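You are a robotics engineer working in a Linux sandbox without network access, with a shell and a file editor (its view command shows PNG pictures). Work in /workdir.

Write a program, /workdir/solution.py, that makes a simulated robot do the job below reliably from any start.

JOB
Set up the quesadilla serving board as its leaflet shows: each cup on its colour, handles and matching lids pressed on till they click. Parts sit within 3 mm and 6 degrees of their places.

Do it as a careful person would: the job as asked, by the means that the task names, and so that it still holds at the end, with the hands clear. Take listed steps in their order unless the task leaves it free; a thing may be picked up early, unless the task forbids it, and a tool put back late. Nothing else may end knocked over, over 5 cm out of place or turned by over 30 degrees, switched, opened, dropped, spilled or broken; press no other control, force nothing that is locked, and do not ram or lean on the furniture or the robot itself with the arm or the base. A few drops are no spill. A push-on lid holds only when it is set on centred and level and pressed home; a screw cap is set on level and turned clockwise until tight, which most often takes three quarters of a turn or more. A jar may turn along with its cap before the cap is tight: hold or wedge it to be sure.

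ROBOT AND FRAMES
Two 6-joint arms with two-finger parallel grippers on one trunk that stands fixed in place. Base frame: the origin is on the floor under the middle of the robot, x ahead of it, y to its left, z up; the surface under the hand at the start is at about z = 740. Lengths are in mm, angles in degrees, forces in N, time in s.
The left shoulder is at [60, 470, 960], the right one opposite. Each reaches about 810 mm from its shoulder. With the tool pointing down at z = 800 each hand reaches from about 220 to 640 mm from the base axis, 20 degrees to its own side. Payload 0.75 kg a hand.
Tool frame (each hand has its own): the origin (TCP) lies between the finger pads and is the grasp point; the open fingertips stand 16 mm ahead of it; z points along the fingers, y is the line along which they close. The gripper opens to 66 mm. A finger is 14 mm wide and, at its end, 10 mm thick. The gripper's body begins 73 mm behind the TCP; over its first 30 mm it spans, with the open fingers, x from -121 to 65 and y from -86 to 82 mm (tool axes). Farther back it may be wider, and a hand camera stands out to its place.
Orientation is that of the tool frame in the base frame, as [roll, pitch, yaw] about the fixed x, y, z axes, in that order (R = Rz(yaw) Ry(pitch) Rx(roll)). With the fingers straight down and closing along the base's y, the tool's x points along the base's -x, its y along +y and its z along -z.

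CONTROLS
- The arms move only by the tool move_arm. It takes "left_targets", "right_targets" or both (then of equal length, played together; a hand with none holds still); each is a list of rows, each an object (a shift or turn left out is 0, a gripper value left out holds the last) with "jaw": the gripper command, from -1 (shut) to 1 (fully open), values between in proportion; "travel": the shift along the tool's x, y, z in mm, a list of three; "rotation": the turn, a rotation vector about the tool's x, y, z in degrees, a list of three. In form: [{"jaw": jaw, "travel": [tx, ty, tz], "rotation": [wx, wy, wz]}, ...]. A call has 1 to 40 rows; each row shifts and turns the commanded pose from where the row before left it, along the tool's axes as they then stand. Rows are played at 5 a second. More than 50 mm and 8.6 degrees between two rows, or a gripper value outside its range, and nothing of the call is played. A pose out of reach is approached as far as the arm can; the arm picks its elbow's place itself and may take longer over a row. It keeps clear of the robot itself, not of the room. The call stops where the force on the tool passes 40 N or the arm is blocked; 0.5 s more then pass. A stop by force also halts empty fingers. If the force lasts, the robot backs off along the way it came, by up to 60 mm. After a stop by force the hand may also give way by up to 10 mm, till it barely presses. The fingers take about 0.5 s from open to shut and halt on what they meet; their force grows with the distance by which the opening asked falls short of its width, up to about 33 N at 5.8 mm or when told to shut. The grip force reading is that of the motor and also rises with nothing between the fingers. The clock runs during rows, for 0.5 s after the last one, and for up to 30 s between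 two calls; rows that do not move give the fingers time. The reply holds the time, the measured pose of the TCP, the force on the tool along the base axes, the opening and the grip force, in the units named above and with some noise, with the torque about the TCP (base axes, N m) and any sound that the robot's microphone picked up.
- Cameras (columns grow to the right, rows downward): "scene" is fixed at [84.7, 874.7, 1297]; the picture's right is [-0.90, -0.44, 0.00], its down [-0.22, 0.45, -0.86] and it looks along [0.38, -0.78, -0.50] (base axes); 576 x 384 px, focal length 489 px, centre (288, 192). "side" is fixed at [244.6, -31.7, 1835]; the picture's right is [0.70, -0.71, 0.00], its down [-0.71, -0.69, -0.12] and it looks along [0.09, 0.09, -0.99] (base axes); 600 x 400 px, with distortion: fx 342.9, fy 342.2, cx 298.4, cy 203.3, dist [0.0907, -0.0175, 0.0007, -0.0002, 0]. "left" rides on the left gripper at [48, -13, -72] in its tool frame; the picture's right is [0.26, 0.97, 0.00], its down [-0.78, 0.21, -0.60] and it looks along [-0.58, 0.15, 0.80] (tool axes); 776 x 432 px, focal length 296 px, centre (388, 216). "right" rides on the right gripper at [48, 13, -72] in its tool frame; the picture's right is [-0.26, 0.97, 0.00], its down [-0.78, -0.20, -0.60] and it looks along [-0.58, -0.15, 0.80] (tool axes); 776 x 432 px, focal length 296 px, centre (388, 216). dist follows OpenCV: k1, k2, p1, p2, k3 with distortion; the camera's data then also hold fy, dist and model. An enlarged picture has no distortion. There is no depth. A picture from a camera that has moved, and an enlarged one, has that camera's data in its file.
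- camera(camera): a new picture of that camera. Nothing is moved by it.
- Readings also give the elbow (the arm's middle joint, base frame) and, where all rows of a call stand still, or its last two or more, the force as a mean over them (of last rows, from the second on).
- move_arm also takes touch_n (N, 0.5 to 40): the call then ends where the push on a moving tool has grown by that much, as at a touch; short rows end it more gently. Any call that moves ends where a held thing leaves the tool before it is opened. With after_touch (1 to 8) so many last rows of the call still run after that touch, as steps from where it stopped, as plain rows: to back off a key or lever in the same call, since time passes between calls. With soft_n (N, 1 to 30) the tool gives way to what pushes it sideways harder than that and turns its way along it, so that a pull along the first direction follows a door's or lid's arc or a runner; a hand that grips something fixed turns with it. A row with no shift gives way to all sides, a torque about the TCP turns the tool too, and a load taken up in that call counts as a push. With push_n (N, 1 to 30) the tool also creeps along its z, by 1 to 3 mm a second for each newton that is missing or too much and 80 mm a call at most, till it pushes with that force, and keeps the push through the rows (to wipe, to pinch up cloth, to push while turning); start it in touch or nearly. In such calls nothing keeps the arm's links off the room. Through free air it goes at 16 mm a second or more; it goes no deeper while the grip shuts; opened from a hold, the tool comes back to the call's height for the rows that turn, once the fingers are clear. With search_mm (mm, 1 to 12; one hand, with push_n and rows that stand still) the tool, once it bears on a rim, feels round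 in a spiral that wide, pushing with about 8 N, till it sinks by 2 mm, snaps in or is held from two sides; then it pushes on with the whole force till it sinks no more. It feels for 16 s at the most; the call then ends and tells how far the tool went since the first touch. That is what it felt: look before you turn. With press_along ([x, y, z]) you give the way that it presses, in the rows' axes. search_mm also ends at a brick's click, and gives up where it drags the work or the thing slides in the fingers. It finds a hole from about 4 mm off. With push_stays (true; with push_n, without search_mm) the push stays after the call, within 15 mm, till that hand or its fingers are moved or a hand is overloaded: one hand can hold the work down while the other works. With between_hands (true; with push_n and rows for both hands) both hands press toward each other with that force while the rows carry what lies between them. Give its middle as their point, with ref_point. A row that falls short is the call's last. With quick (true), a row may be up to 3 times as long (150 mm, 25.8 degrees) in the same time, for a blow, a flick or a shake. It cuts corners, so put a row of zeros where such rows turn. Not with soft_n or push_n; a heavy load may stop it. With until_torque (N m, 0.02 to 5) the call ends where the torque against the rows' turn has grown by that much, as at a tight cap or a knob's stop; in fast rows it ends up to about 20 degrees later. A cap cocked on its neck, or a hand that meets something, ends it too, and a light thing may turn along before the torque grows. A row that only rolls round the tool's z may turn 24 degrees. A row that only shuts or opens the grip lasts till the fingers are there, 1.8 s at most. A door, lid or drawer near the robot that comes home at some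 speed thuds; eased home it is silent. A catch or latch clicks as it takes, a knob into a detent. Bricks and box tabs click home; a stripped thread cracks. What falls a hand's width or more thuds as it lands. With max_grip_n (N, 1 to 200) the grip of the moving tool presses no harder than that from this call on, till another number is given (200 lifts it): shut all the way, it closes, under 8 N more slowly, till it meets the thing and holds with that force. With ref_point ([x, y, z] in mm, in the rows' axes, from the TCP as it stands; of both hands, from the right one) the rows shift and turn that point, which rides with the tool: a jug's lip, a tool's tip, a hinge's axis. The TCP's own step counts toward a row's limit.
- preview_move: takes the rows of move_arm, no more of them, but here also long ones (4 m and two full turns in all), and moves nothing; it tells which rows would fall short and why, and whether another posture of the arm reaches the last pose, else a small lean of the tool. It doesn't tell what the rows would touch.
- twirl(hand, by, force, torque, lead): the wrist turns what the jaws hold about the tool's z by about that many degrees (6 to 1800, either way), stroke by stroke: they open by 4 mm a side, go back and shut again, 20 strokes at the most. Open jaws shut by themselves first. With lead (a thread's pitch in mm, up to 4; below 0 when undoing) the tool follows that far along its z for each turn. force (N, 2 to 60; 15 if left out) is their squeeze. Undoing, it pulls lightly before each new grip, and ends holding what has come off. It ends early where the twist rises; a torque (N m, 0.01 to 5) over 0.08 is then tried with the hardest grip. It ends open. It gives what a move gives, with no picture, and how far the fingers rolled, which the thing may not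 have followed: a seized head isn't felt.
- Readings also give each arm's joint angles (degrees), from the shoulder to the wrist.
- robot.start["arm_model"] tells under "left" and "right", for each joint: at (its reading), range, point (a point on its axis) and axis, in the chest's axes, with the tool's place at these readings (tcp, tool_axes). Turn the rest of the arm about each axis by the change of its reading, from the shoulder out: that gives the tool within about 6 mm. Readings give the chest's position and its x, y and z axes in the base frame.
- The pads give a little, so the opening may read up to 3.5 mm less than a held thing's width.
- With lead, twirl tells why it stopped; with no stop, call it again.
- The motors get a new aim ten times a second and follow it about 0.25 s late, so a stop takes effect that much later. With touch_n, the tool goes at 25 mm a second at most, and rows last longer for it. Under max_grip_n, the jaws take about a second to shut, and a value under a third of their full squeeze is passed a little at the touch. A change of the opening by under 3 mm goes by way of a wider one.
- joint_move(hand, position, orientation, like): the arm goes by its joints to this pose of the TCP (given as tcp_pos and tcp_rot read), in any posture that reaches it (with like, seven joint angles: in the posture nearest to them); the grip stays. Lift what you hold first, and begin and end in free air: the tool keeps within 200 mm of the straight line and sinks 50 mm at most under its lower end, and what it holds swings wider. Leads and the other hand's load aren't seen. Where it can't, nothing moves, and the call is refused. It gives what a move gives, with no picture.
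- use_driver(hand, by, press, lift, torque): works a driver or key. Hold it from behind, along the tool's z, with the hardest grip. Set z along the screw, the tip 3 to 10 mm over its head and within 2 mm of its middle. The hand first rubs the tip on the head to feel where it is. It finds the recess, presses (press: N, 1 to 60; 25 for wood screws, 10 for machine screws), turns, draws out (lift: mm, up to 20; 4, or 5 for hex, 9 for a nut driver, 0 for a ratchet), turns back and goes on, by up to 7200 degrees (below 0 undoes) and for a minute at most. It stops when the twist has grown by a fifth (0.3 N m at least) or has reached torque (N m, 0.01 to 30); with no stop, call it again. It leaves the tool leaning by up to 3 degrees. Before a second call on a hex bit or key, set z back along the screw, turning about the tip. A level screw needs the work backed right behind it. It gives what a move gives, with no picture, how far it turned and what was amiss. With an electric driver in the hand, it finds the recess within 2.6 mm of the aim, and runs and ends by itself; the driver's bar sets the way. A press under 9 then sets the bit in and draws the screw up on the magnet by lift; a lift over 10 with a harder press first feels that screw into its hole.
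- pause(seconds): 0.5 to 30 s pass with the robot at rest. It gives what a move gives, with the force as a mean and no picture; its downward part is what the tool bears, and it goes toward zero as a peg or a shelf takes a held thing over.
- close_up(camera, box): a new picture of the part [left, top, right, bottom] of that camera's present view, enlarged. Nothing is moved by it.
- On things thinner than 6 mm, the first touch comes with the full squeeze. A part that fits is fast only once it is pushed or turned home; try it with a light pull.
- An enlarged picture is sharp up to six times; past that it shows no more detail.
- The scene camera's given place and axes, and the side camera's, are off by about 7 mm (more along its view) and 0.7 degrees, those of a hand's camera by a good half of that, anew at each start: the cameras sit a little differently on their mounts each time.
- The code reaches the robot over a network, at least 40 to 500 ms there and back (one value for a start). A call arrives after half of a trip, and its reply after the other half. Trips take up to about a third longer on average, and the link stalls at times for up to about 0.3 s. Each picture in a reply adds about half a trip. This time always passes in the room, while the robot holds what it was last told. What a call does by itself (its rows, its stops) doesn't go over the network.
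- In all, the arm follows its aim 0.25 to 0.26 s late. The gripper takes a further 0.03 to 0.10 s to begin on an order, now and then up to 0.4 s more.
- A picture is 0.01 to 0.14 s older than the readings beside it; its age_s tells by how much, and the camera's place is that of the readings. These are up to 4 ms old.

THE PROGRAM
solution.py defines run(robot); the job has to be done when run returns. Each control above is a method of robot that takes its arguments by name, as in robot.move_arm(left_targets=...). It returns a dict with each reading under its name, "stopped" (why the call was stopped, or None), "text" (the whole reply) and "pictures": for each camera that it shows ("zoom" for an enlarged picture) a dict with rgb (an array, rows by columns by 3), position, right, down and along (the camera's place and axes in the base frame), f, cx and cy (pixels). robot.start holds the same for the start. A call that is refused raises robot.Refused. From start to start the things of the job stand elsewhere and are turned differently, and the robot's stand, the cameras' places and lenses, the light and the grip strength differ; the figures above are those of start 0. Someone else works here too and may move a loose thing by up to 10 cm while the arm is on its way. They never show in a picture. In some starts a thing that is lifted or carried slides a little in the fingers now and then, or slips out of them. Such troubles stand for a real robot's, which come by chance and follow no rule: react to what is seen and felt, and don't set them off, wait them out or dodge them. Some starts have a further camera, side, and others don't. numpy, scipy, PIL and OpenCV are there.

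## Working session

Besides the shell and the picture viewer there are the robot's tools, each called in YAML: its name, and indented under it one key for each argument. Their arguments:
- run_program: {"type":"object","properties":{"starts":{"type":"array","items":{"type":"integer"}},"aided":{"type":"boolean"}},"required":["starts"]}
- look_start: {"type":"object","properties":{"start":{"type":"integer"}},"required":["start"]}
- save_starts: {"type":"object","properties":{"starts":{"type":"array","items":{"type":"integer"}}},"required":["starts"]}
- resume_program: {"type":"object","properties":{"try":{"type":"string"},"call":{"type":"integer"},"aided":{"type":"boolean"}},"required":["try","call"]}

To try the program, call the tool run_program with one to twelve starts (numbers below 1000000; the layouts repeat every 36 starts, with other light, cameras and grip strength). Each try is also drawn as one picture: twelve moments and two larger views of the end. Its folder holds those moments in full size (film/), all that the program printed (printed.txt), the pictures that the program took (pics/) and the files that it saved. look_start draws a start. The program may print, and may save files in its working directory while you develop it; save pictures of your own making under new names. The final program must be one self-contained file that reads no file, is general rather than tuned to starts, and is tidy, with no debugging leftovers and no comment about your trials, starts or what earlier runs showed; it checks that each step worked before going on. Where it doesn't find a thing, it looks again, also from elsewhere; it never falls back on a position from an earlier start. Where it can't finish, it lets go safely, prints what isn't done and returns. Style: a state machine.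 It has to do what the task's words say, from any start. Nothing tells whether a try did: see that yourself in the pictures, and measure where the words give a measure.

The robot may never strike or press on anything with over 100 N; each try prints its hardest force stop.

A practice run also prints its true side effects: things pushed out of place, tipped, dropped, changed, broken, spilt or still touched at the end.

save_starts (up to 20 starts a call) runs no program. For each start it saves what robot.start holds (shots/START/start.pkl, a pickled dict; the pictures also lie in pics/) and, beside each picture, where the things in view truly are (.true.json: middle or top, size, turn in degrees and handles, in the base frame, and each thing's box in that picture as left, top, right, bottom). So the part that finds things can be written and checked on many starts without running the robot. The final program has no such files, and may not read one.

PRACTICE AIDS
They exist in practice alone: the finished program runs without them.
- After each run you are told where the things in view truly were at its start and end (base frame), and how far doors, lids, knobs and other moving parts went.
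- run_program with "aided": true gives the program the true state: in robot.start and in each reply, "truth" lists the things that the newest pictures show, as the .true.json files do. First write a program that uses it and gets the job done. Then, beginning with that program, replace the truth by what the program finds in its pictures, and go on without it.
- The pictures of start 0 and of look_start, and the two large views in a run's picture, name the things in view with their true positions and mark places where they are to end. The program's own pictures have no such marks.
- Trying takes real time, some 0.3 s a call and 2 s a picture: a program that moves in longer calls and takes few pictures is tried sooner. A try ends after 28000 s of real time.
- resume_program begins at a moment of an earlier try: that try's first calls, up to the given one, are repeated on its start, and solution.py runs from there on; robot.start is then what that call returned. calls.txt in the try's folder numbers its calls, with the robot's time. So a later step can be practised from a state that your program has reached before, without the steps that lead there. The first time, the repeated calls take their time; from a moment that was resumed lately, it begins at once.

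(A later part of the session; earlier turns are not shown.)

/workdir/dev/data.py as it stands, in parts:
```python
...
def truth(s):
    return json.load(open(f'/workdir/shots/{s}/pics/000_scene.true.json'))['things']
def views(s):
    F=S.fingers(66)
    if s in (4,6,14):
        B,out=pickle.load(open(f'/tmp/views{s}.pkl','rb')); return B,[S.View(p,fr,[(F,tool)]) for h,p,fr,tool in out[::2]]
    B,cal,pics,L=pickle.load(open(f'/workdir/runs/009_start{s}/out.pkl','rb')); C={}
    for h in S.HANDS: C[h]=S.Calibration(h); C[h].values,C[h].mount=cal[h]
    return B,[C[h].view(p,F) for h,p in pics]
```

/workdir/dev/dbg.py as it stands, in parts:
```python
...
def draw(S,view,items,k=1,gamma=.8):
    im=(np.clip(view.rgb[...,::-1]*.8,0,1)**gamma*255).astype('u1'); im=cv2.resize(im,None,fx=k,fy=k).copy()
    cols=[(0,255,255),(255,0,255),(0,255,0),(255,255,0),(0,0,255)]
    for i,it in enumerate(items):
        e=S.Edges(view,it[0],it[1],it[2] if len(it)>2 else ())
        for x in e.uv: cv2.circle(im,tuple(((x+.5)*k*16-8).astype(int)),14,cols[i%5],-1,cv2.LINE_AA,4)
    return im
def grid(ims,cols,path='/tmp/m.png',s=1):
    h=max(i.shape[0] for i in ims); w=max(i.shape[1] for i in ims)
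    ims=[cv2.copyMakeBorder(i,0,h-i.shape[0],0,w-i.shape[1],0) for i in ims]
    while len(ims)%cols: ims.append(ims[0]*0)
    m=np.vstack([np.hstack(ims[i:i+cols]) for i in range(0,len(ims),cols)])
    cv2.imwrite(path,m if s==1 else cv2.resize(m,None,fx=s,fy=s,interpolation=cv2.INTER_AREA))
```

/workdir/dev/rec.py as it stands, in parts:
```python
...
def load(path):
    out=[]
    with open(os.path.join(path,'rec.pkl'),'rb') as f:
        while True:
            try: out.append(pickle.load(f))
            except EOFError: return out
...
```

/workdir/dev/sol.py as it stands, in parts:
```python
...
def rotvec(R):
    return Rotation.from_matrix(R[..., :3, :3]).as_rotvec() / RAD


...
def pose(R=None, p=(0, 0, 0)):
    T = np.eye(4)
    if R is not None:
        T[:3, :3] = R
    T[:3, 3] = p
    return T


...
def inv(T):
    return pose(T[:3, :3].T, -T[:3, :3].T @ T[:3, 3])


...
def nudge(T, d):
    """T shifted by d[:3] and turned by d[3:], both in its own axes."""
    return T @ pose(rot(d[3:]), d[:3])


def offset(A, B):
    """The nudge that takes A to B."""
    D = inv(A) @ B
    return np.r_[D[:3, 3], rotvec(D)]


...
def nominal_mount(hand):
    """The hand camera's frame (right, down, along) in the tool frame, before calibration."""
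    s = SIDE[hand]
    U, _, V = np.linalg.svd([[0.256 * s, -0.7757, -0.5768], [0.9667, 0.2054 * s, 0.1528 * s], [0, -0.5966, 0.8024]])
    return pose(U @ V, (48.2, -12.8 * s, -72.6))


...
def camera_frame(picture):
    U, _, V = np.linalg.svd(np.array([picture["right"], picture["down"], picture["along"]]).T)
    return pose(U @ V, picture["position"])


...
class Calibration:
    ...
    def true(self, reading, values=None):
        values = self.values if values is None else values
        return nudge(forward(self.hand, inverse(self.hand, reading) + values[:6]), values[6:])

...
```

```bash
cd /workdir/dev; cat p4_arm.py shapes_fit.py rec.py dbg.py data.py build.py; cat ../solution.py
```

```text
# ---------------------------------------------------------------- moving an arm

LIMITS = np.array([[-100, -75, 18.5, -150, 12, -170], [100, 80, 160, 150, 120, 170]], float)


class Trouble(Exception):
    """A step did not go as it should."""


def can_reach(hand, T, spare=0.0):
    q = inverse(hand, T)
    return norm(wrist(hand, T)) <= REACH - spare and (q > LIMITS[0]).all() and (q < LIMITS[1]).all()


def drawn_in(hand, T, spare=3.0):
    """The pose, drawn level toward the shoulder as far as is needed to reach it."""
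    w = wrist(hand, T)
    room = np.sqrt(max((REACH - spare) ** 2 - w[2] ** 2, 1.0))
    return shift(*(w[:2] * min(0.0, room / norm(w[:2]) - 1))) @ T


def aimed(hand, point, yaw, lean=0.0):
    """The tool at a point, turned by yaw from the arm's own heading and leaning toward its far side."""
    way = np.asarray(point, float) - SHOULDER[hand]
    return flat(*point, np.arctan2(way[1], way[0]) / RAD + yaw) @ turn(1, -lean) @ pose(DOWN)


def line(A, B, step, twist=0.0):
    """Poses from after A up to B. The twist is the part of the turn that is made about the upright."""
    rest = rotvec(inv(A) @ turn(2, -twist) @ B)
    count = int(max(1, np.ceil(max(norm(B[:3, 3] - A[:3, 3]) / step, (abs(twist) + norm(rest)) / (0.2 * step)))))
    return [pose(turn(2, twist * t)[:3, :3] @ A[:3, :3] @ rot(rest * t), A[:3, 3] + t * (B[:3, 3] - A[:3, 3]))
            for t in np.arange(1, count + 1) / count]


def swing(hand, A, B, step):
    """A way from A to B that turns the wrist the way round on which it stays within its range."""
    qa, qb = inverse(hand, A), inverse(hand, B)
    near = (qb[0] - qa[0]) - (qb[5] - qa[5])
    D = B[:3, :3] @ A[:3, :3].T
    twist = np.arctan2(D[1, 0] - D[0, 1], D[0, 0] + D[1, 1]) / RAD
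    twist += 360 * round((near - twist) / 360)
    return [drawn_in(hand, T, 0.0) for T in line(A, B, step, twist)]


class Arm:
    """One arm. Poses given to it are true ones. Its joints stick, so each is commanded ahead of
    where it is to come to rest, by a lead that depends on the way it moves and is learnt on the go."""

    def __init__(self, robot, hand):
        self.robot, self.hand, self.calibration = robot, hand, Calibration(hand)
        self.leads = np.array([[-0.15, -2.5, -0.3, -0.25, -0.25, -0.25], [0.15, -0.35, 0.3, 0.25, 0.25, 0.25]])
        self.take(robot.start)
        self.command = self.reading

    def take(self, reply):
        self.reply, self.opening = reply, reply[self.hand + "_opening"]
        turned = Rotation.from_euler("xyz", reply[self.hand + "_tcp_rot"], degrees=True).as_matrix()
        self.reading = pose(turned, reply[self.hand + "_tcp_pos"])
        return reply

    @property
    def tool(self):
        return self.calibration.true(self.reading)

    def look(self):
        self.picture = self.robot.camera(camera=self.hand)["pictures"][self.hand]
        view = self.calibration.view(self.picture, fingers(self.opening))
        self.reading = view.reading
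        return view

    def play(self, rows, **options):
        for first in range(0, len(rows), 40):
            self.take(self.robot.move_arm(**{self.hand + "_targets": rows[first:first + 40]}, **options))
            if self.reply["stopped"]:
                self.command = self.reading
                break
        return self.reply["stopped"]

    def rows(self, commands):
        rows = []
        for command in commands:
            for T in line(self.command, command, 42.0):
                step = offset(self.command, T)
                rows.append({"travel": step[:3].tolist(), "rotation": step[3:].tolist()})
                self.command = T
        return rows

    def follow(self, poses, rest=2, **options):
        """Moves through the poses, one in each row."""
        start = q = inverse(self.hand, self.reading)
        lead, ways, commands = inverse(self.hand, self.command) - q, np.zeros(6), []
        for T in poses:
            target = inverse(self.hand, self.calibration.reading(T))
            moves = np.abs(target - q) > 0.03
            start = np.where(moves & (np.sign(target - q) != ways), q, start)
            ways, q = np.where(moves, np.sign(target - q), ways), np.where(moves, target, q)
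            lead = np.where(ways == 0, lead, np.where(ways > 0, self.leads[1], self.leads[0]))
            commands.append(forward(self.hand, target + lead))
        stopped = self.play(self.rows(commands) + [{}] * rest, **options)
        self.log = (start, ways, target, lead, inverse(self.hand, self.reading))
        return stopped

    def anchor(self):
        """Makes the commanded pose known again."""
        angles = Rotation.from_matrix(self.command[:3, :3]).as_euler("xyz", degrees=True)
        self.take(self.robot.joint_move(hand=self.hand, position=self.command[:3, 3].tolist(), orientation=angles.tolist(),
                                        like=list(self.reply[self.hand + "_joint angles"])))
from sol import *
def rounded(x,z0,z1,r,n=4):
    a=np.linspace(0,np.pi/2,n+1)
    return [(s*(x-r+r*np.cos(t)),z1-r+r*np.sin(t)) for s in (1,-1) for t in a]+[(x,z0),(-x,z0)]
def cup(g,c='red'):
    return Shape([Solid(lathe([(g['r0'],0),(g['rm'],g['zm']),(g['r1'],g['h']-1),(g['r1']-.7,g['h'])]))],[circle(0,0,g['h'],g['ri'],3,weight=.5)],TINT[c])
CUP=dict(r0=21,rm=24.5,zm=20,r1=26,h=34,ri=22.5)
def lid(g,c='red'):
    return Shape([Solid(lathe([(g['r'],g['z0']),(g['r'],g['z1']-.7),(g['r']-.7,g['z1'])])),Solid(lathe([(g['rs'],g['z1']),(g['rs'],g['zs'])],16),1.5),
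       Solid(lathe([(g['rk'],g['zs']),(g['rk'],g['h']-1),(g['rk']-1,g['h'])],16),1.5)],contrast=TINT[c])
LID=dict(r=26.5,z0=5,z1=9,rs=7.5,zs=19,rk=8.5,h=24)
def handle(g,c=None):
    l,w,z0,z1,k=g['l'],g['w'],g['z0'],g['z1'],g['k']
    bar=np.vstack([box(-l,l,-w+k,w-k,z0+k,z1-k),box(-l+k,l-k,-w,w,z0+k,z1-k),box(-l+k,l-k,-w+k,w-k,z0,z1)])
    return Shape([Solid(bar)]+[Solid(lathe([(g['r'],0),(g['r'],z0)],16,x)) for x in (-36,36)],contrast=DARKER,crease=0)
HANDLE=dict(l=50,w=7,z0=30,z1=41,k=1.5,r=7.5)
def ques(g,c=None):
    a=np.radians(np.arange(0,181,15)); arc=np.c_[g['l']*np.sign(np.cos(a))*abs(np.cos(a))**(g['p']/10),g['z0']+(g['h']-g['z0'])*np.sin(a)**(g['p']/10)]
    marks=[]
    for s in (1,-1):
        for p,q in zip(arc[:-1],arc[1:]):
            for t in (1/6,.5,5/6):
                m=p+(q-p)*t; d=unit(q-p); marks.append([m[0],s*g['b'],m[1],d[0],0,d[1],0,-s,0,0,0,1,1])
    return Shape([Solid(slab(list(arc)+[(g['l']-2,0),(2-g['l'],0)],2*g['w']))],[np.array(marks)],crease=0)
QUES=dict(l=51.5,z0=5,h=52,w=7.5,b=4.5,p=10)
def divider_solids(g,T=np.eye(4),tab=True):
    return [Solid(apply(T,slab(rounded(g['dl'],g['dz'],g['dh'],g['dr']),2*g['dw'])))]+([Solid(apply(T,box(-25,25,-3,3,0,g['dz'])))] if tab else [])
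def spoon_solids(g,T=np.eye(4),z0=0):
    a=np.arange(20)*np.pi/10
    return [Solid(apply(T,lathe([(g['sr'],z0),(g['sr'],g['sz'])],12)),1.5),Solid(apply(T,slab(np.c_[g['sw']*np.cos(a),g['sh']-g['sl']+g['sl']*np.sin(a)],2*g['st'])),1.5)]
def rack(g,c=None):
    "origin: under the middle divider at the table; x along the row, spoons toward -y"
    solids=[Solid(box(-g['x'],g['x'],g['y0'],g['y1'],0,g['z']))]
    for k in range(5): solids+=divider_solids(g,flat(30*k-60,0,6,90),False)
    for k in range(3): solids+=spoon_solids(g,flat(50*k-50,g['sy'],4),g['z']-4)
    return Shape(solids,crease=.7)
RACK=dict(x=80,y0=-100,y1=50,z=18,sy=-80,dl=42,dz=12,dh=46,dr=10,dw=3,sr=4,sz=55,sw=11.5,sh=84,sl=16,st=1.5)
"dev only: record every call and reply; replay them offline"
import pickle, numpy as np, cv2, os, time
class Recorder:
    def __init__(s,robot):
        s._r=robot; s.start=robot.start; s.Refused=robot.Refused; s.n=0; s.f=open('rec.pkl','wb'); pickle.dump(('start',{},robot.start),s.f); s.t=0
    def __getattr__(s,name):
        fn=getattr(s._r,name)
        def call(**k):
            t=time.time()
            try: r=fn(**k)
            except s.Refused as e:
                pickle.dump((name,k,str(e)),s.f); s.f.flush(); raise
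            s.n+=1; s.t+=time.time()-t
            q=dict(r)
            if r.get('pictures'): q['pictures']={c:{**p,'rgb':cv2.imencode('.png',p['rgb'],[cv2.IMWRITE_PNG_COMPRESSION,1])[1]} for c,p in r['pictures'].items()}
            pickle.dump((name,k,q),s.f); s.f.flush(); return r
        return call
def load(path):
    out=[]
    with open(os.path.join(path,'rec.pkl'),'rb') as f:
        while True:
            try: out.append(pickle.load(f))
            except EOFError: return out
def unpack(r):
    if isinstance(r,dict) and r.get('pictures'):
        r=dict(r); r['pictures']={c:{**p,'rgb':p['rgb'] if p['rgb'].ndim==3 else cv2.imdecode(p['rgb'],1)} for c,p in r['pictures'].items()}
    return r
class End(BaseException): pass
class Replay:
    class Refused(Exception): pass
    def __init__(s,path,stop=10**9):
        s.log=load(path); s.start=s.log[0][2]; s.n=0; s.i=0; s.stop=stop
    def __getattr__(s,name):
        def call(**k):
            s.i+=1
            if s.i>=len(s.log) or s.n>=s.stop: raise End('end of record')
            nm,kk,r=s.log[s.i]
            if nm!=name or set(kk)!=set(k): raise End(f'diverged at {s.n+1}: {name} {list(k)} vs {nm} {list(kk)}')
            if isinstance(r,str): raise s.Refused(r)
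            s.n+=1; return unpack(r)
        return call
import numpy as np, cv2
def draw(S,view,items,k=1,gamma=.8):
    im=(np.clip(view.rgb[...,::-1]*.8,0,1)**gamma*255).astype('u1'); im=cv2.resize(im,None,fx=k,fy=k).copy()
    cols=[(0,255,255),(255,0,255),(0,255,0),(255,255,0),(0,0,255)]
    for i,it in enumerate(items):
        e=S.Edges(view,it[0],it[1],it[2] if len(it)>2 else ())
        for x in e.uv: cv2.circle(im,tuple(((x+.5)*k*16-8).astype(int)),14,cols[i%5],-1,cv2.LINE_AA,4)
    return im
def grid(ims,cols,path='/tmp/m.png',s=1):
    h=max(i.shape[0] for i in ims); w=max(i.shape[1] for i in ims)
    ims=[cv2.copyMakeBorder(i,0,h-i.shape[0],0,w-i.shape[1],0) for i in ims]
    while len(ims)%cols: ims.append(ims[0]*0)
    m=np.vstack([np.hstack(ims[i:i+cols]) for i in range(0,len(ims),cols)])
    cv2.imwrite(path,m if s==1 else cv2.resize(m,None,fx=s,fy=s,interpolation=cv2.INTER_AREA))
import pickle, sol as S, numpy as np, json
def truth(s):
    return json.load(open(f'/workdir/shots/{s}/pics/000_scene.true.json'))['things']
def views(s):
    F=S.fingers(66)
    if s in (4,6,14):
        B,out=pickle.load(open(f'/tmp/views{s}.pkl','rb')); return B,[S.View(p,fr,[(F,tool)]) for h,p,fr,tool in out[::2]]
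    B,cal,pics,L=pickle.load(open(f'/workdir/runs/009_start{s}/out.pkl','rb')); C={}
    for h in S.HANDS: C[h]=S.Calibration(h); C[h].values,C[h].mount=cal[h]
    return B,[C[h].view(p,F) for h,p in pics]
import glob,sys
src=''.join(open(f).read() for f in sorted(glob.glob('/workdir/dev/p[0-9]_*.py')))
open('/workdir/dev/sol.py','w').write(src)
if len(sys.argv)>1 and sys.argv[1]=='final': open('/workdir/solution.py','w').write(src)
print(len(src.splitlines()),'lines')
import sys; sys.path.insert(0,'/workdir/dev')
from sol import *
import rec, pickle, time
np.set_printoptions(suppress=True,precision=2,linewidth=220)
def peer(hand,point,distance,yaw,lean):
    T=aimed(hand,point,yaw,lean)
    return drawn_in(hand,T@turn(1,14)@shift(0,0,-distance)@turn(1,-14+14)@np.eye(4)) if False else drawn_in(hand,T@shift(0,0,-distance)@turn(1,14)@shift(-48,13*SIDE[hand],72))
def run(robot):
    robot=rec.Recorder(robot); arms={h:Arm(robot,h) for h in HANDS}; L=[]
    def go(a,T,step=40):
        a.follow(swing(a.hand,a.tool,T,step)); L.append((a.hand,step,a.log))
    park={h:aimed(h,(340,500*SIDE[h],1030),0) for h in HANDS}
    for h,a in arms.items():
        a.anchor(); go(a,park[h])
    B=None; sights=[]; pics=[]
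    for h,a in arms.items():
        s=SIDE[h]; c=a.calibration
        go(a,peer(h,(400,40*s,764),330,s*45,14)); v=a.look(); c.fit_mount(a.picture,a.opening); v=c.view(a.picture,fingers(a.opening))
        if B is None: B=sweep_board(v,Plan(200,640,-340,340,3.),np.arange(0,360,4),BOARD.marks)[0][1]
        for n,(d,yaw,lean) in enumerate(((0,0,0),(230,-50,5),(220,0,35),(200,100,15),(210,45,28),(190,10,12))):
            if n: go(a,peer(h,B[:3,3],d,yaw*s,lean)); v=a.look()
            pics.append((h,a.picture))
            f=track([v],BOARD,B,about(v.tool,B,np.array([8,8,8,2.5,2.5,2.5])*(1 if n==0 else .4)))
            print(h,n,a.tool[:3,3],inverse(h,a.tool),'%.2f %.0f'%(f.support,f.seen),offset(v.tool,B@inv(f.T)@v.tool))
            if f.support>.6: sights.append(Sighting(c,v,f)); B,m=calibrate([x.calibration for x in arms.values()],sights,B)
        for x,y in ((320,90),(490,90),(660,90),(660,390),(490,390),(320,390)):
            way=np.degrees(np.arctan2(y*s-470*s,x-60))
            go(a,peer(h,(x,y*s,750),340,-way,12 if x>600 else 0)); v=a.look(); pics.append((h,a.picture))
        for P,yaw,lean in ((B[:3,3]+(0,60*s,0),45,0),((330,330*s,0),0,0),(B[:3,3]+(0,-30*s,0),45,30)):
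            T=aimed(h,(P[0],P[1],870),yaw*s,lean)
            if not can_reach(h,T): continue
            go(a,drawn_in(h,shift(z=50)@T)); 
            for dz,step in ((10,15),(6,3),(3,2),(0,2),(-3,2),(10,5),(40,10),(10,15),(5,3)):
                W=shift(z=dz)@T; go(a,W,step); print('   ',dz,a.tool[:3,3]-W[:3,3],rotvec(a.tool@inv(W)),a.log[1],a.log[4]-a.log[2])
        go(a,park[h])
    pickle.dump((B,{h:(a.calibration.values,a.calibration.mount) for h,a in arms.items()},pics,L),open('out.pkl','wb'))
    print(robot.n,robot.t)
```

View /workdir/start0/pics/000_scene.png

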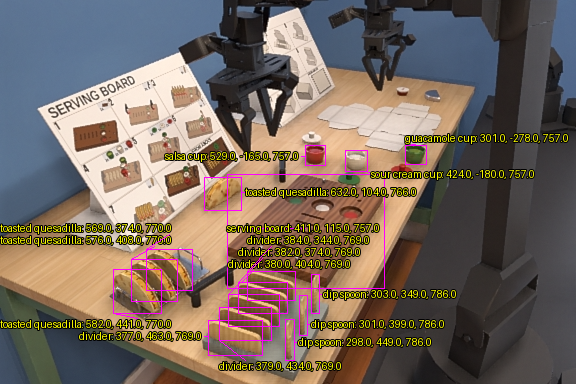

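```bash
cd /workdir; ls runs runs/009_start9 runs/009_start9/pics | head -70; python -c "
import json
for s in (0,9):
  t=json.load(open(f'shots/{s}/pics/000_scene.true.json'))
  print(t.keys())
  for th in t['things']: print({k:v for k,v in th.items() if k!='box'})
"
```

```text
runs:
002_start4
003_start4
004_start4
005_start14
005_start4
005_start6
006_start6
007_start4
008_start0
008_start13
008_start9
009_start13
009_start9

runs/009_start9:
calls.txt
film
film.png
out.pkl
pics
printed.txt
rec.pkl
solution.py

runs/009_start9/pics:
000_left.json
000_left.png
000_right.json
000_right.png
000_scene.json
000_scene.png
000_side.json
000_side.png
007_left.json
007_left.png
010_left.json
010_left.png
012_left.json
012_left.png
015_left.json
015_left.png
017_left.json
017_left.png
020_left.json
020_left.png
022_left.json
022_left.png
025_left.json
025_left.png
027_left.json
027_left.png
029_left.json
029_left.png
032_left.json
032_left.png
034_left.json
034_left.png
063_right.json
063_right.png
066_right.json
066_right.png
068_right.json
068_right.png
071_right.json
071_right.png
073_right.json
073_right.png
076_right.json
076_right.png
dict_keys(['time_s', 'things'])
{'name': 'serving board', 'centre': [411.0, 115.0, 757.0], 'size': [320.0, 200.0, 34.0], 'yaw': -90.0, 'tilt': 0, 'foot_top_z': [740.0, 774.0]}
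{'name': 'divider', 'centre': [377.0, 463.0, 769.0], 'size': [6.0, 84.0, 46.0], 'yaw': -87.0, 'tilt': 0, 'foot_top_z': [746.0, 792.0]}
{'name': 'divider', 'centre': [379.0, 434.0, 769.0], 'size': [6.0, 84.0, 46.0], 'yaw': -87.0, 'tilt': 0, 'foot_top_z': [746.0, 792.0]}
{'name': 'divider', 'centre': [380.0, 404.0, 769.0], 'size': [6.0, 84.0, 46.0], 'yaw': -87.0, 'tilt': 0, 'foot_top_z': [746.0, 792.0]}
{'name': 'divider', 'centre': [382.0, 374.0, 769.0], 'size': [6.0, 84.0, 46.0], 'yaw': -87.0, 'tilt': 0, 'foot_top_z': [746.0, 792.0]}
{'name': 'divider', 'centre': [384.0, 344.0, 769.0], 'size': [6.0, 84.0, 46.0], 'yaw': -87.0, 'tilt': 0, 'foot_top_z': [746.0, 792.0]}
{'name': 'dip spoon', 'centre': [298.0, 449.0, 786.0], 'size': [23.0, 8.0, 84.0], 'yaw': -87.0, 'tilt': 0, 'foot_top_z': [744.0, 828.0]}
{'name': 'dip spoon', 'centre': [301.0, 399.0, 786.0], 'size': [23.0, 8.0, 84.0], 'yaw': -87.0, 'tilt': 0, 'foot_top_z': [744.0, 828.0]}
{'name': 'dip spoon', 'centre': [303.0, 349.0, 786.0], 'size': [23.0, 8.0, 84.0], 'yaw': -87.0, 'tilt': 0, 'foot_top_z': [744.0, 828.0]}
{'name': 'toasted quesadilla', 'centre': [582.0, 441.0, 770.0], 'size': [15.0, 103.0, 52.0], 'yaw': -100.0, 'tilt': 0, 'foot_top_z': [744.0, 795.0]}
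{'name': 'toasted quesadilla', 'centre': [576.0, 408.0, 770.0], 'size': [15.0, 103.0, 52.0], 'yaw': -100.0, 'tilt': 0, 'foot_top_z': [744.0, 795.0]}
{'name': 'toasted quesadilla', 'centre': [569.0, 374.0, 770.0], 'size': [15.0, 103.0, 52.0], 'yaw': -100.0, 'tilt': 0, 'foot_top_z': [744.0, 795.0]}
{'name': 'toasted quesadilla', 'centre': [632.0, 104.0, 766.0], 'size': [15.0, 103.0, 52.0], 'yaw': 169.0, 'tilt': 0, 'foot_top_z': [740.0, 791.0]}
{'name': 'salsa cup', 'centre': [529.0, -165.0, 757.0], 'size': [52.0, 52.0, 34.0], 'yaw': -138.0, 'tilt': 0, 'foot_top_z': [740.0, 774.0]}
{'name': 'sour cream cup', 'centre': [424.0, -180.0, 757.0], 'size': [52.0, 52.0, 34.0], 'yaw': 140.0, 'tilt': 0, 'foot_top_z': [740.0, 774.0]}
{'name': 'guacamole cup', 'centre': [301.0, -278.0, 757.0], 'size': [52.0, 52.0, 34.0], 'yaw': 14.0, 'tilt': 0, 'foot_top_z': [740.0, 774.0]}
dict_keys(['time_s', 'things'])
{'name': 'serving board', 'centre': [425.0, 54.0, 757.0], 'size': [320.0, 200.0, 34.0], 'yaw': -90.0, 'tilt': 0, 'foot_top_z': [740.0, 774.0]}
{'name': 'divider', 'centre': [424.0, 418.0, 769.0], 'size': [6.0, 84.0, 46.0], 'yaw': -91.0, 'tilt': 0, 'foot_top_z': [746.0, 792.0]}
{'name': 'divider', 'centre': [423.0, 388.0, 769.0], 'size': [6.0, 84.0, 46.0], 'yaw': -91.0, 'tilt': 0, 'foot_top_z': [746.0, 792.0]}
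{'name': 'divider', 'centre': [423.0, 358.0, 769.0], 'size': [6.0, 84.0, 46.0], 'yaw': -91.0, 'tilt': 0, 'foot_top_z': [746.0, 792.0]}
{'name': 'divider', 'centre': [423.0, 328.0, 769.0], 'size': [6.0, 84.0, 46.0], 'yaw': -91.0, 'tilt': 0, 'foot_top_z': [746.0, 792.0]}
{'name': 'divider', 'centre': [422.0, 298.0, 769.0], 'size': [6.0, 84.0, 46.0], 'yaw': -91.0, 'tilt': 0, 'foot_top_z': [746.0, 792.0]}
{'name': 'dip spoon', 'centre': [344.0, 409.0, 786.0], 'size': [23.0, 8.0, 84.0], 'yaw': -91.0, 'tilt': 0, 'foot_top_z': [744.0, 828.0]}
{'name': 'dip spoon', 'centre': [343.0, 359.0, 786.0], 'size': [23.0, 8.0, 84.0], 'yaw': -91.0, 'tilt': 0, 'foot_top_z': [744.0, 828.0]}
{'name': 'dip spoon', 'centre': [342.0, 309.0, 786.0], 'size': [23.0, 8.0, 84.0], 'yaw': -91.0, 'tilt': 0, 'foot_top_z': [744.0, 828.0]}
{'name': 'toasted quesadilla', 'centre': [504.0, 329.0, 766.0], 'size': [15.0, 103.0, 52.0], 'yaw': 176.0, 'tilt': 0, 'foot_top_z': [740.0, 791.0]}
{'name': 'toasted quesadilla', 'centre': [664.0, 73.0, 766.0], 'size': [15.0, 103.0, 52.0], 'yaw': 102.0, 'tilt': 0, 'foot_top_z': [740.0, 791.0]}
{'name': 'toasted quesadilla', 'centre': [616.0, 294.0, 770.0], 'size': [15.0, 103.0, 52.0], 'yaw': -95.0, 'tilt': 0, 'foot_top_z': [744.0, 795.0]}
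{'name': 'toasted quesadilla', 'centre': [614.0, 260.0, 770.0], 'size': [15.0, 103.0, 52.0], 'yaw': -95.0, 'tilt': 0, 'foot_top_z': [744.0, 795.0]}
{'name': 'salsa cup', 'centre': [474.0, -155.0, 757.0], 'size': [52.0, 52.0, 34.0], 'yaw': 87.0, 'tilt': 0, 'foot_top_z': [740.0, 774.0]}
{'name': 'sour cream cup', 'centre': [723.0, -178.0, 757.0], 'size': [52.0, 52.0, 34.0], 'yaw': 117.0, 'tilt': 0, 'foot_top_z': [740.0, 774.0]}
{'name': 'guacamole cup', 'centre': [393.0, -208.0, 757.0], 'size': [52.0, 52.0, 34.0], 'yaw': 129.0, 'tilt': 0, 'foot_top_z': [740.0, 774.0]}
```

```bash
cd /workdir/dev; python build.py; cat > /tmp/a.py <<'E'
import sys; sys.path.insert(0,'/workdir/dev')
import sol as S, data, dbg, numpy as np
B,V=data.views(9)
ims=[dbg.draw(S,v,[]) for v in V[6:12]+V[18:24]]
dbg.grid(ims,3,s=.75)
E
python /tmp/a.py
```

```text
748 lines
```

View /tmp/m.png

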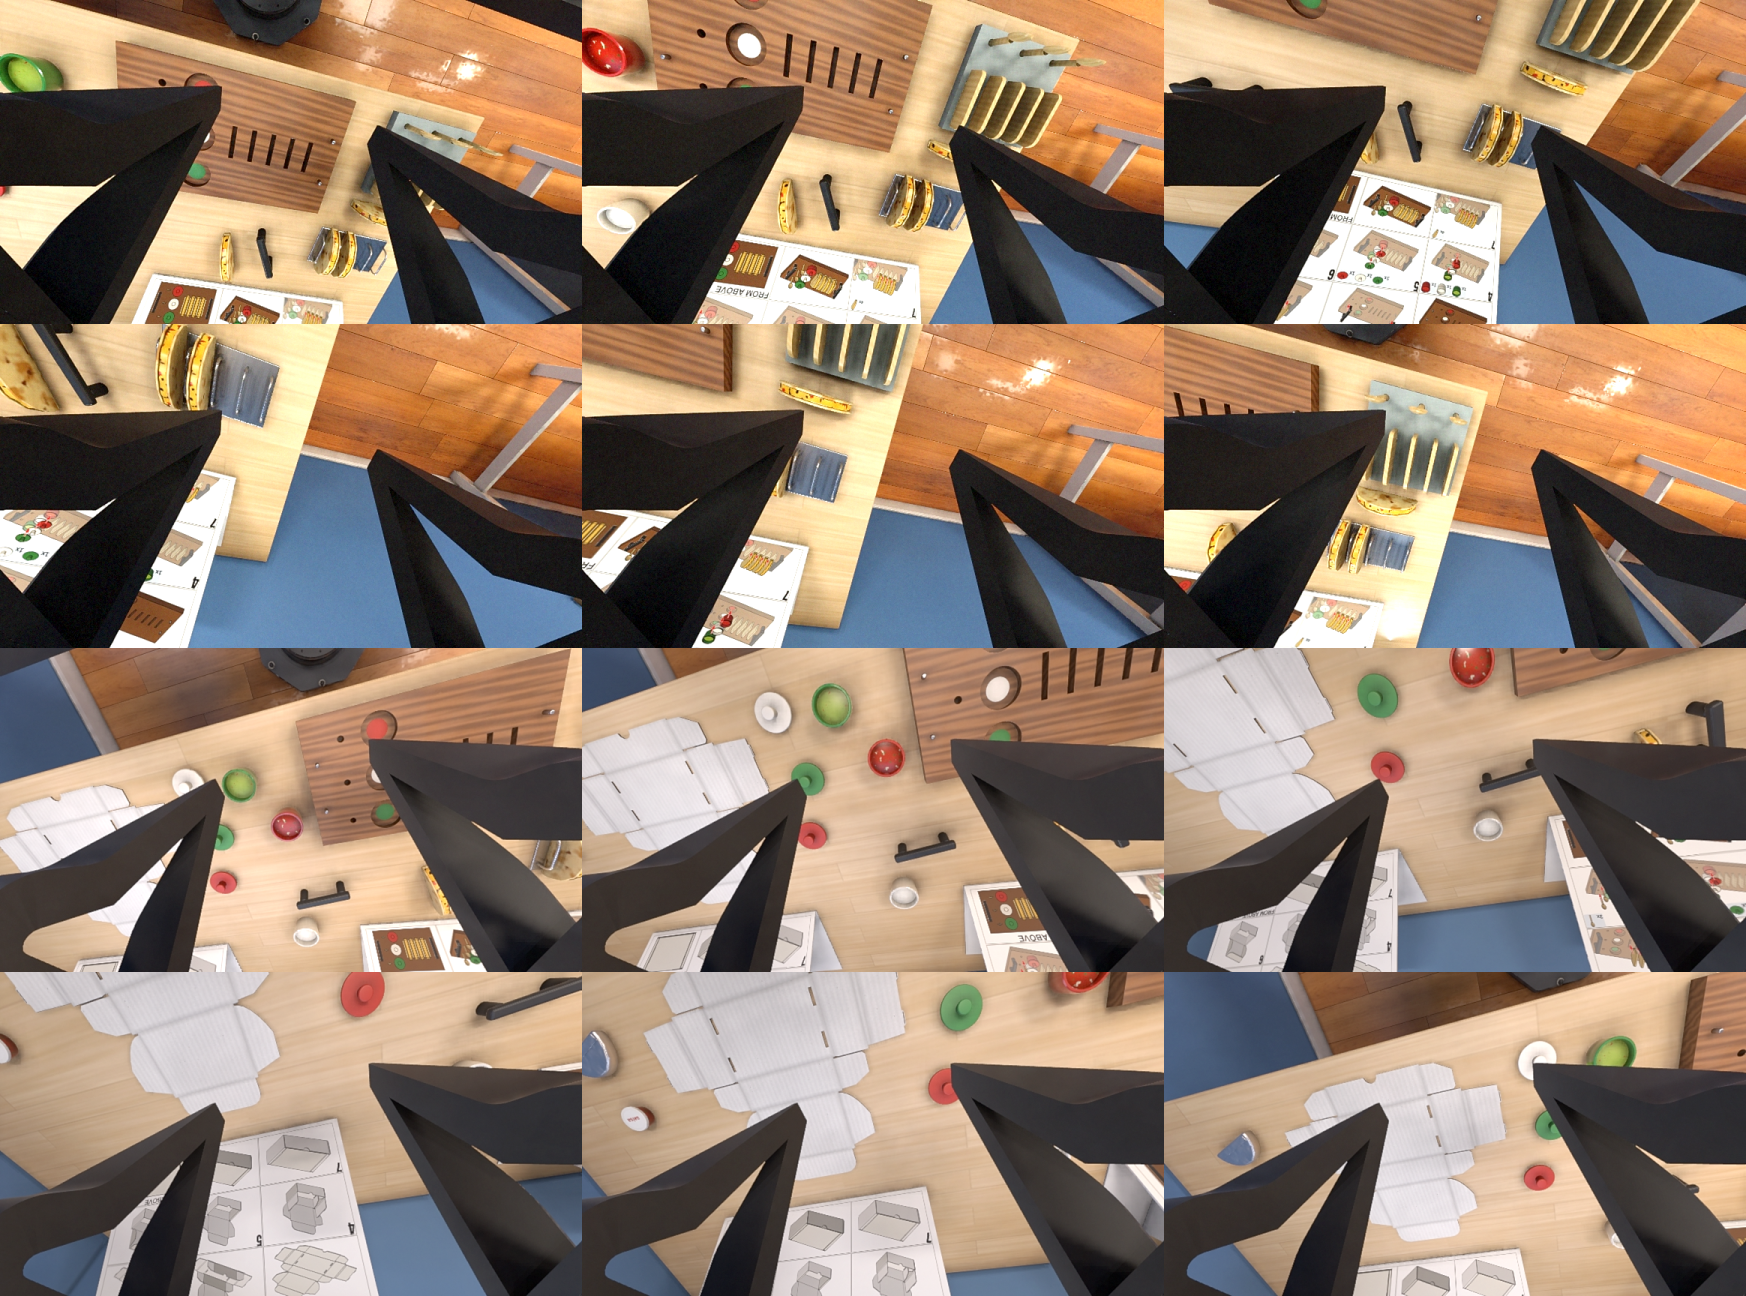

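```bash
cd /workdir/dev; cat > /tmp/a.py <<'E'
import sys; sys.path.insert(0,'/workdir/dev')
import sol as S, data, pickle, numpy as np
np.set_printoptions(suppress=True,precision=2,linewidth=200)
for h in S.HANDS:
    D=[]
    for s in range(20):
        st=pickle.load(open(f'/workdir/shots/{s}/start.pkl','rb'))
        R=S.pose(S.Rotation.from_euler('xyz',st[h+'_tcp_rot'],degrees=True).as_matrix(),st[h+'_tcp_pos'])
        D.append(S.offset(S.nominal_mount(h),S.inv(R)@S.camera_frame(st['pictures'][h])))
    print(h,np.mean(D,0),np.std(D,0)); 
    M=S.nudge(S.nominal_mount(h),np.mean(D,0)); print(M.round(4).tolist(), S.rotvec(M))
print(st['pictures']['left']['position'],st['pictures']['left']['right'],st['left_tcp_pos'],st['left_tcp_rot'],st['left_joint angles'])
for s in range(20):
    T=data.truth(s); b=[t for t in T if 'board' in t['name']][0]
    d=np.array([t['centre'][:2]+[t['yaw']] for t in T if t['name']=='divider']); sp=np.array([t['centre'][:2]+[t['yaw']] for t in T if 'spoon' in t['name']])
    q=[(int(t['centre'][0]),int(t['centre'][1]),int(t['yaw']+90)%180,'S'*(t['centre'][2]>768)) for t in T if 'ques' in t['name'] and 'board' not in t['name']]
    c=[(int(t['centre'][0]),int(t['centre'][1])) for t in T if 'cup' in t['name']]
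    print(s,b['centre'][:2],b['yaw'],'rack',d.mean(0).round() if len(d) else None,sp.mean(0).round() if len(sp) else None,q,c)
E
python /tmp/a.py
```

```text
left [-0.05  0.1  -0.12 -0.    0.01  0.01] [0.2  0.2  0.33 0.05 0.06 0.06]
[[0.2559, -0.7757, -0.5768, 48.1829], [0.9667, 0.2052, 0.1529, -12.8442], [-0.0002, -0.5968, 0.8024, -72.7595], [0.0, 0.0, 0.0, 1.0]] [-31.17 -23.97  72.44]
right [-0.04  0.02 -0.02  0.01  0.02  0.01] [0.46 0.42 0.34 0.06 0.05 0.06]
[[-0.2559, -0.7758, -0.5768, 48.2114], [0.9667, -0.2056, -0.1524, 12.7582], [-0.0004, -0.5966, 0.8025, -72.626], [0.0, 0.0, 0.0, 1.0]] [-25.7  -33.35 100.8 ]
[ 237.1   41.8 1134.7] [-0.25  0.97  0.01] [284.9, 55.9, 1061.7] [179.3, -0.3, -180.0] [61.5, 24.6, 0.0, 55.2, 0.0, 101.1, 61.4]
0 [411.0, 115.0] -90.0 rack [380. 404. -87.] [301. 399. -87.] [(582, 441, 170, 'S'), (576, 408, 170, 'S'), (569, 374, 170, 'S'), (632, 104, 79, '')] [(529, -165), (424, -180), (301, -278)]
1 [389.0, -75.0] -86.0 rack [374. 204. -83.] [295. 194. -83.] [(465, 224, 90, ''), (591, 87, 177, ''), (556, 182, 177, 'S'), (554, 148, 177, 'S')] [(466, -403), (591, -103), (453, -311)]
2 [381.0, -93.0] -88.0 rack [390. 199. -81.] [311. 187. -81.] [(586, 220, 177, 'S'), (528, -11, 91, ''), (496, 162, 94, ''), (581, 118, 177, 'S')] [(420, -402), (699, -348), (501, -520)]
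3 [395.0, -80.0] -90.0 rack [396. 191. -87.] [316. 186. -87.] [(570, -40, 62, ''), (663, 225, 130, ''), (515, 173, 175, 'S'), (587, 60, 28, '')] [(459, -341), (595, -172), (305, -281)]
4 [386.0, 115.0] -92.0 rack [375. 393. -97.] [295. 403. -97.] [(523, 439, 2, 'S'), (696, 416, 21, ''), (531, 234, 89, ''), (656, 228, 83, '')] [(569, 66), (418, -124), (295, -120)]
5 [398.0, 77.0] -89.0 rack [430. 356. -86.] [350. 350. -86.] [(550, 386, 0, 'S'), (608, 196, 125, ''), (263, 160, 93, ''), (550, 284, 0, 'S')] [(414, -264), (553, -56), (350, -178)]
6 [412.0, 18.0] -92.0 rack [380. 296. -89.] [300. 295. -89.] [(648, 121, 121, ''), (645, 284, 178, 'S'), (491, 287, 83, ''), (563, -66, 63, '')] [(483, -227), (298, -335), (311, -206)]
7 [388.0, 127.0] -87.0 rack [410. 388. -93.] [330. 392. -93.] [(565, 441, 0, 'S'), (564, 407, 0, 'S'), (564, 373, 0, 'S'), (648, 362, 93, '')] [(488, -141), (581, -22), (306, -132)]
8 [424.0, 83.0] -88.0 rack [447. 354. -91.] [367. 355. -91.] [(598, 438, 3, ''), (685, 321, 78, ''), (600, 318, 0, 'S'), (600, 284, 0, 'S')] [(502, -141), (654, 78), (373, -135)]
9 [425.0, 54.0] -90.0 rack [423. 358. -91.] [343. 359. -91.] [(504, 329, 86, ''), (664, 73, 12, ''), (616, 294, 175, 'S'), (614, 260, 175, 'S')] [(474, -155), (723, -178), (393, -208)]
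10 [399.0, -68.0] -90.0 rack [379. 186. -94.] [299. 191. -94.] [(534, 286, 7, ''), (589, 178, 2, 'S'), (590, 144, 2, 'S'), (591, 110, 2, 'S')] [(385, -282), (678, -366), (301, -335)]
11 [379.0, 26.0] -92.0 rack [394. 287. -89.] [314. 285. -89.] [(590, 129, 73, ''), (544, 139, 88, ''), (477, 312, 95, ''), (641, 280, 83, '')] [(681, -189), (562, -254), (321, -221)]
12 [388.0, -94.0] -90.0 rack [ 412.  184. -107.] [ 335.  207. -107.] [(685, 160, 79, ''), (550, 202, 0, 'S'), (625, -70, 98, ''), (550, 134, 0, 'S')] [(418, -302), (525, -307), (309, -297)]
13 [392.0, 23.0] -86.0 rack [387. 309. -89.] [307. 307. -89.] [(539, 336, 10, 'S'), (664, 303, 96, ''), (551, 269, 10, 'S'), (580, 57, 26, '')] [(622, -156), (423, -237), (317, -221)]
14 [396.0, 14.0] 94.0 rack [377. 277. -86.] [297. 271. -86.] [(581, 306, 4, 'S'), (584, 273, 4, 'S'), (518, 373, 12, ''), (589, 205, 4, 'S')] [(406, -203), (526, -267), (316, -218)]
15 [404.0, 29.0] -89.0 rack [388. 288. -94.] [308. 294. -94.] [(643, 83, 89, ''), (529, 323, 5, 'S'), (664, 256, 82, ''), (611, 174, 175, '')] [(607, -124), (475, -190), (380, -347)]
16 [387.0, 12.0] -88.0 rack [374. 268. -98.] [295. 279. -98.] [(550, 336, 0, 'S'), (459, 337, 86, ''), (672, 329, 158, ''), (550, 234, 0, 'S')] [(404, -234), (505, -374), (315, -214)]
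17 [376.0, 32.0] -88.0 rack [397. 301. -84.] [317. 293. -84.] [(525, 342, 176, 'S'), (658, 328, 119, ''), (521, 274, 176, 'S'), (582, 72, 96, '')] [(594, -352), (435, -218), (509, -301)]
18 [389.0, -28.0] -89.0 rack [396. 232. -91.] [316. 233. -91.] [(646, 179, 85, ''), (558, 90, 103, ''), (563, 228, 3, 'S'), (618, -92, 107, '')] [(367, -331), (608, -428), (395, -250)]
19 [434.0, -129.0] -90.0 rack [447. 135. -90.] [367. 135. -90.] [(606, 196, 0, 'S'), (519, 189, 91, ''), (317, 150, 80, ''), (628, -86, 5, '')] [(667, -326), (390, -419), (353, -507)]
```

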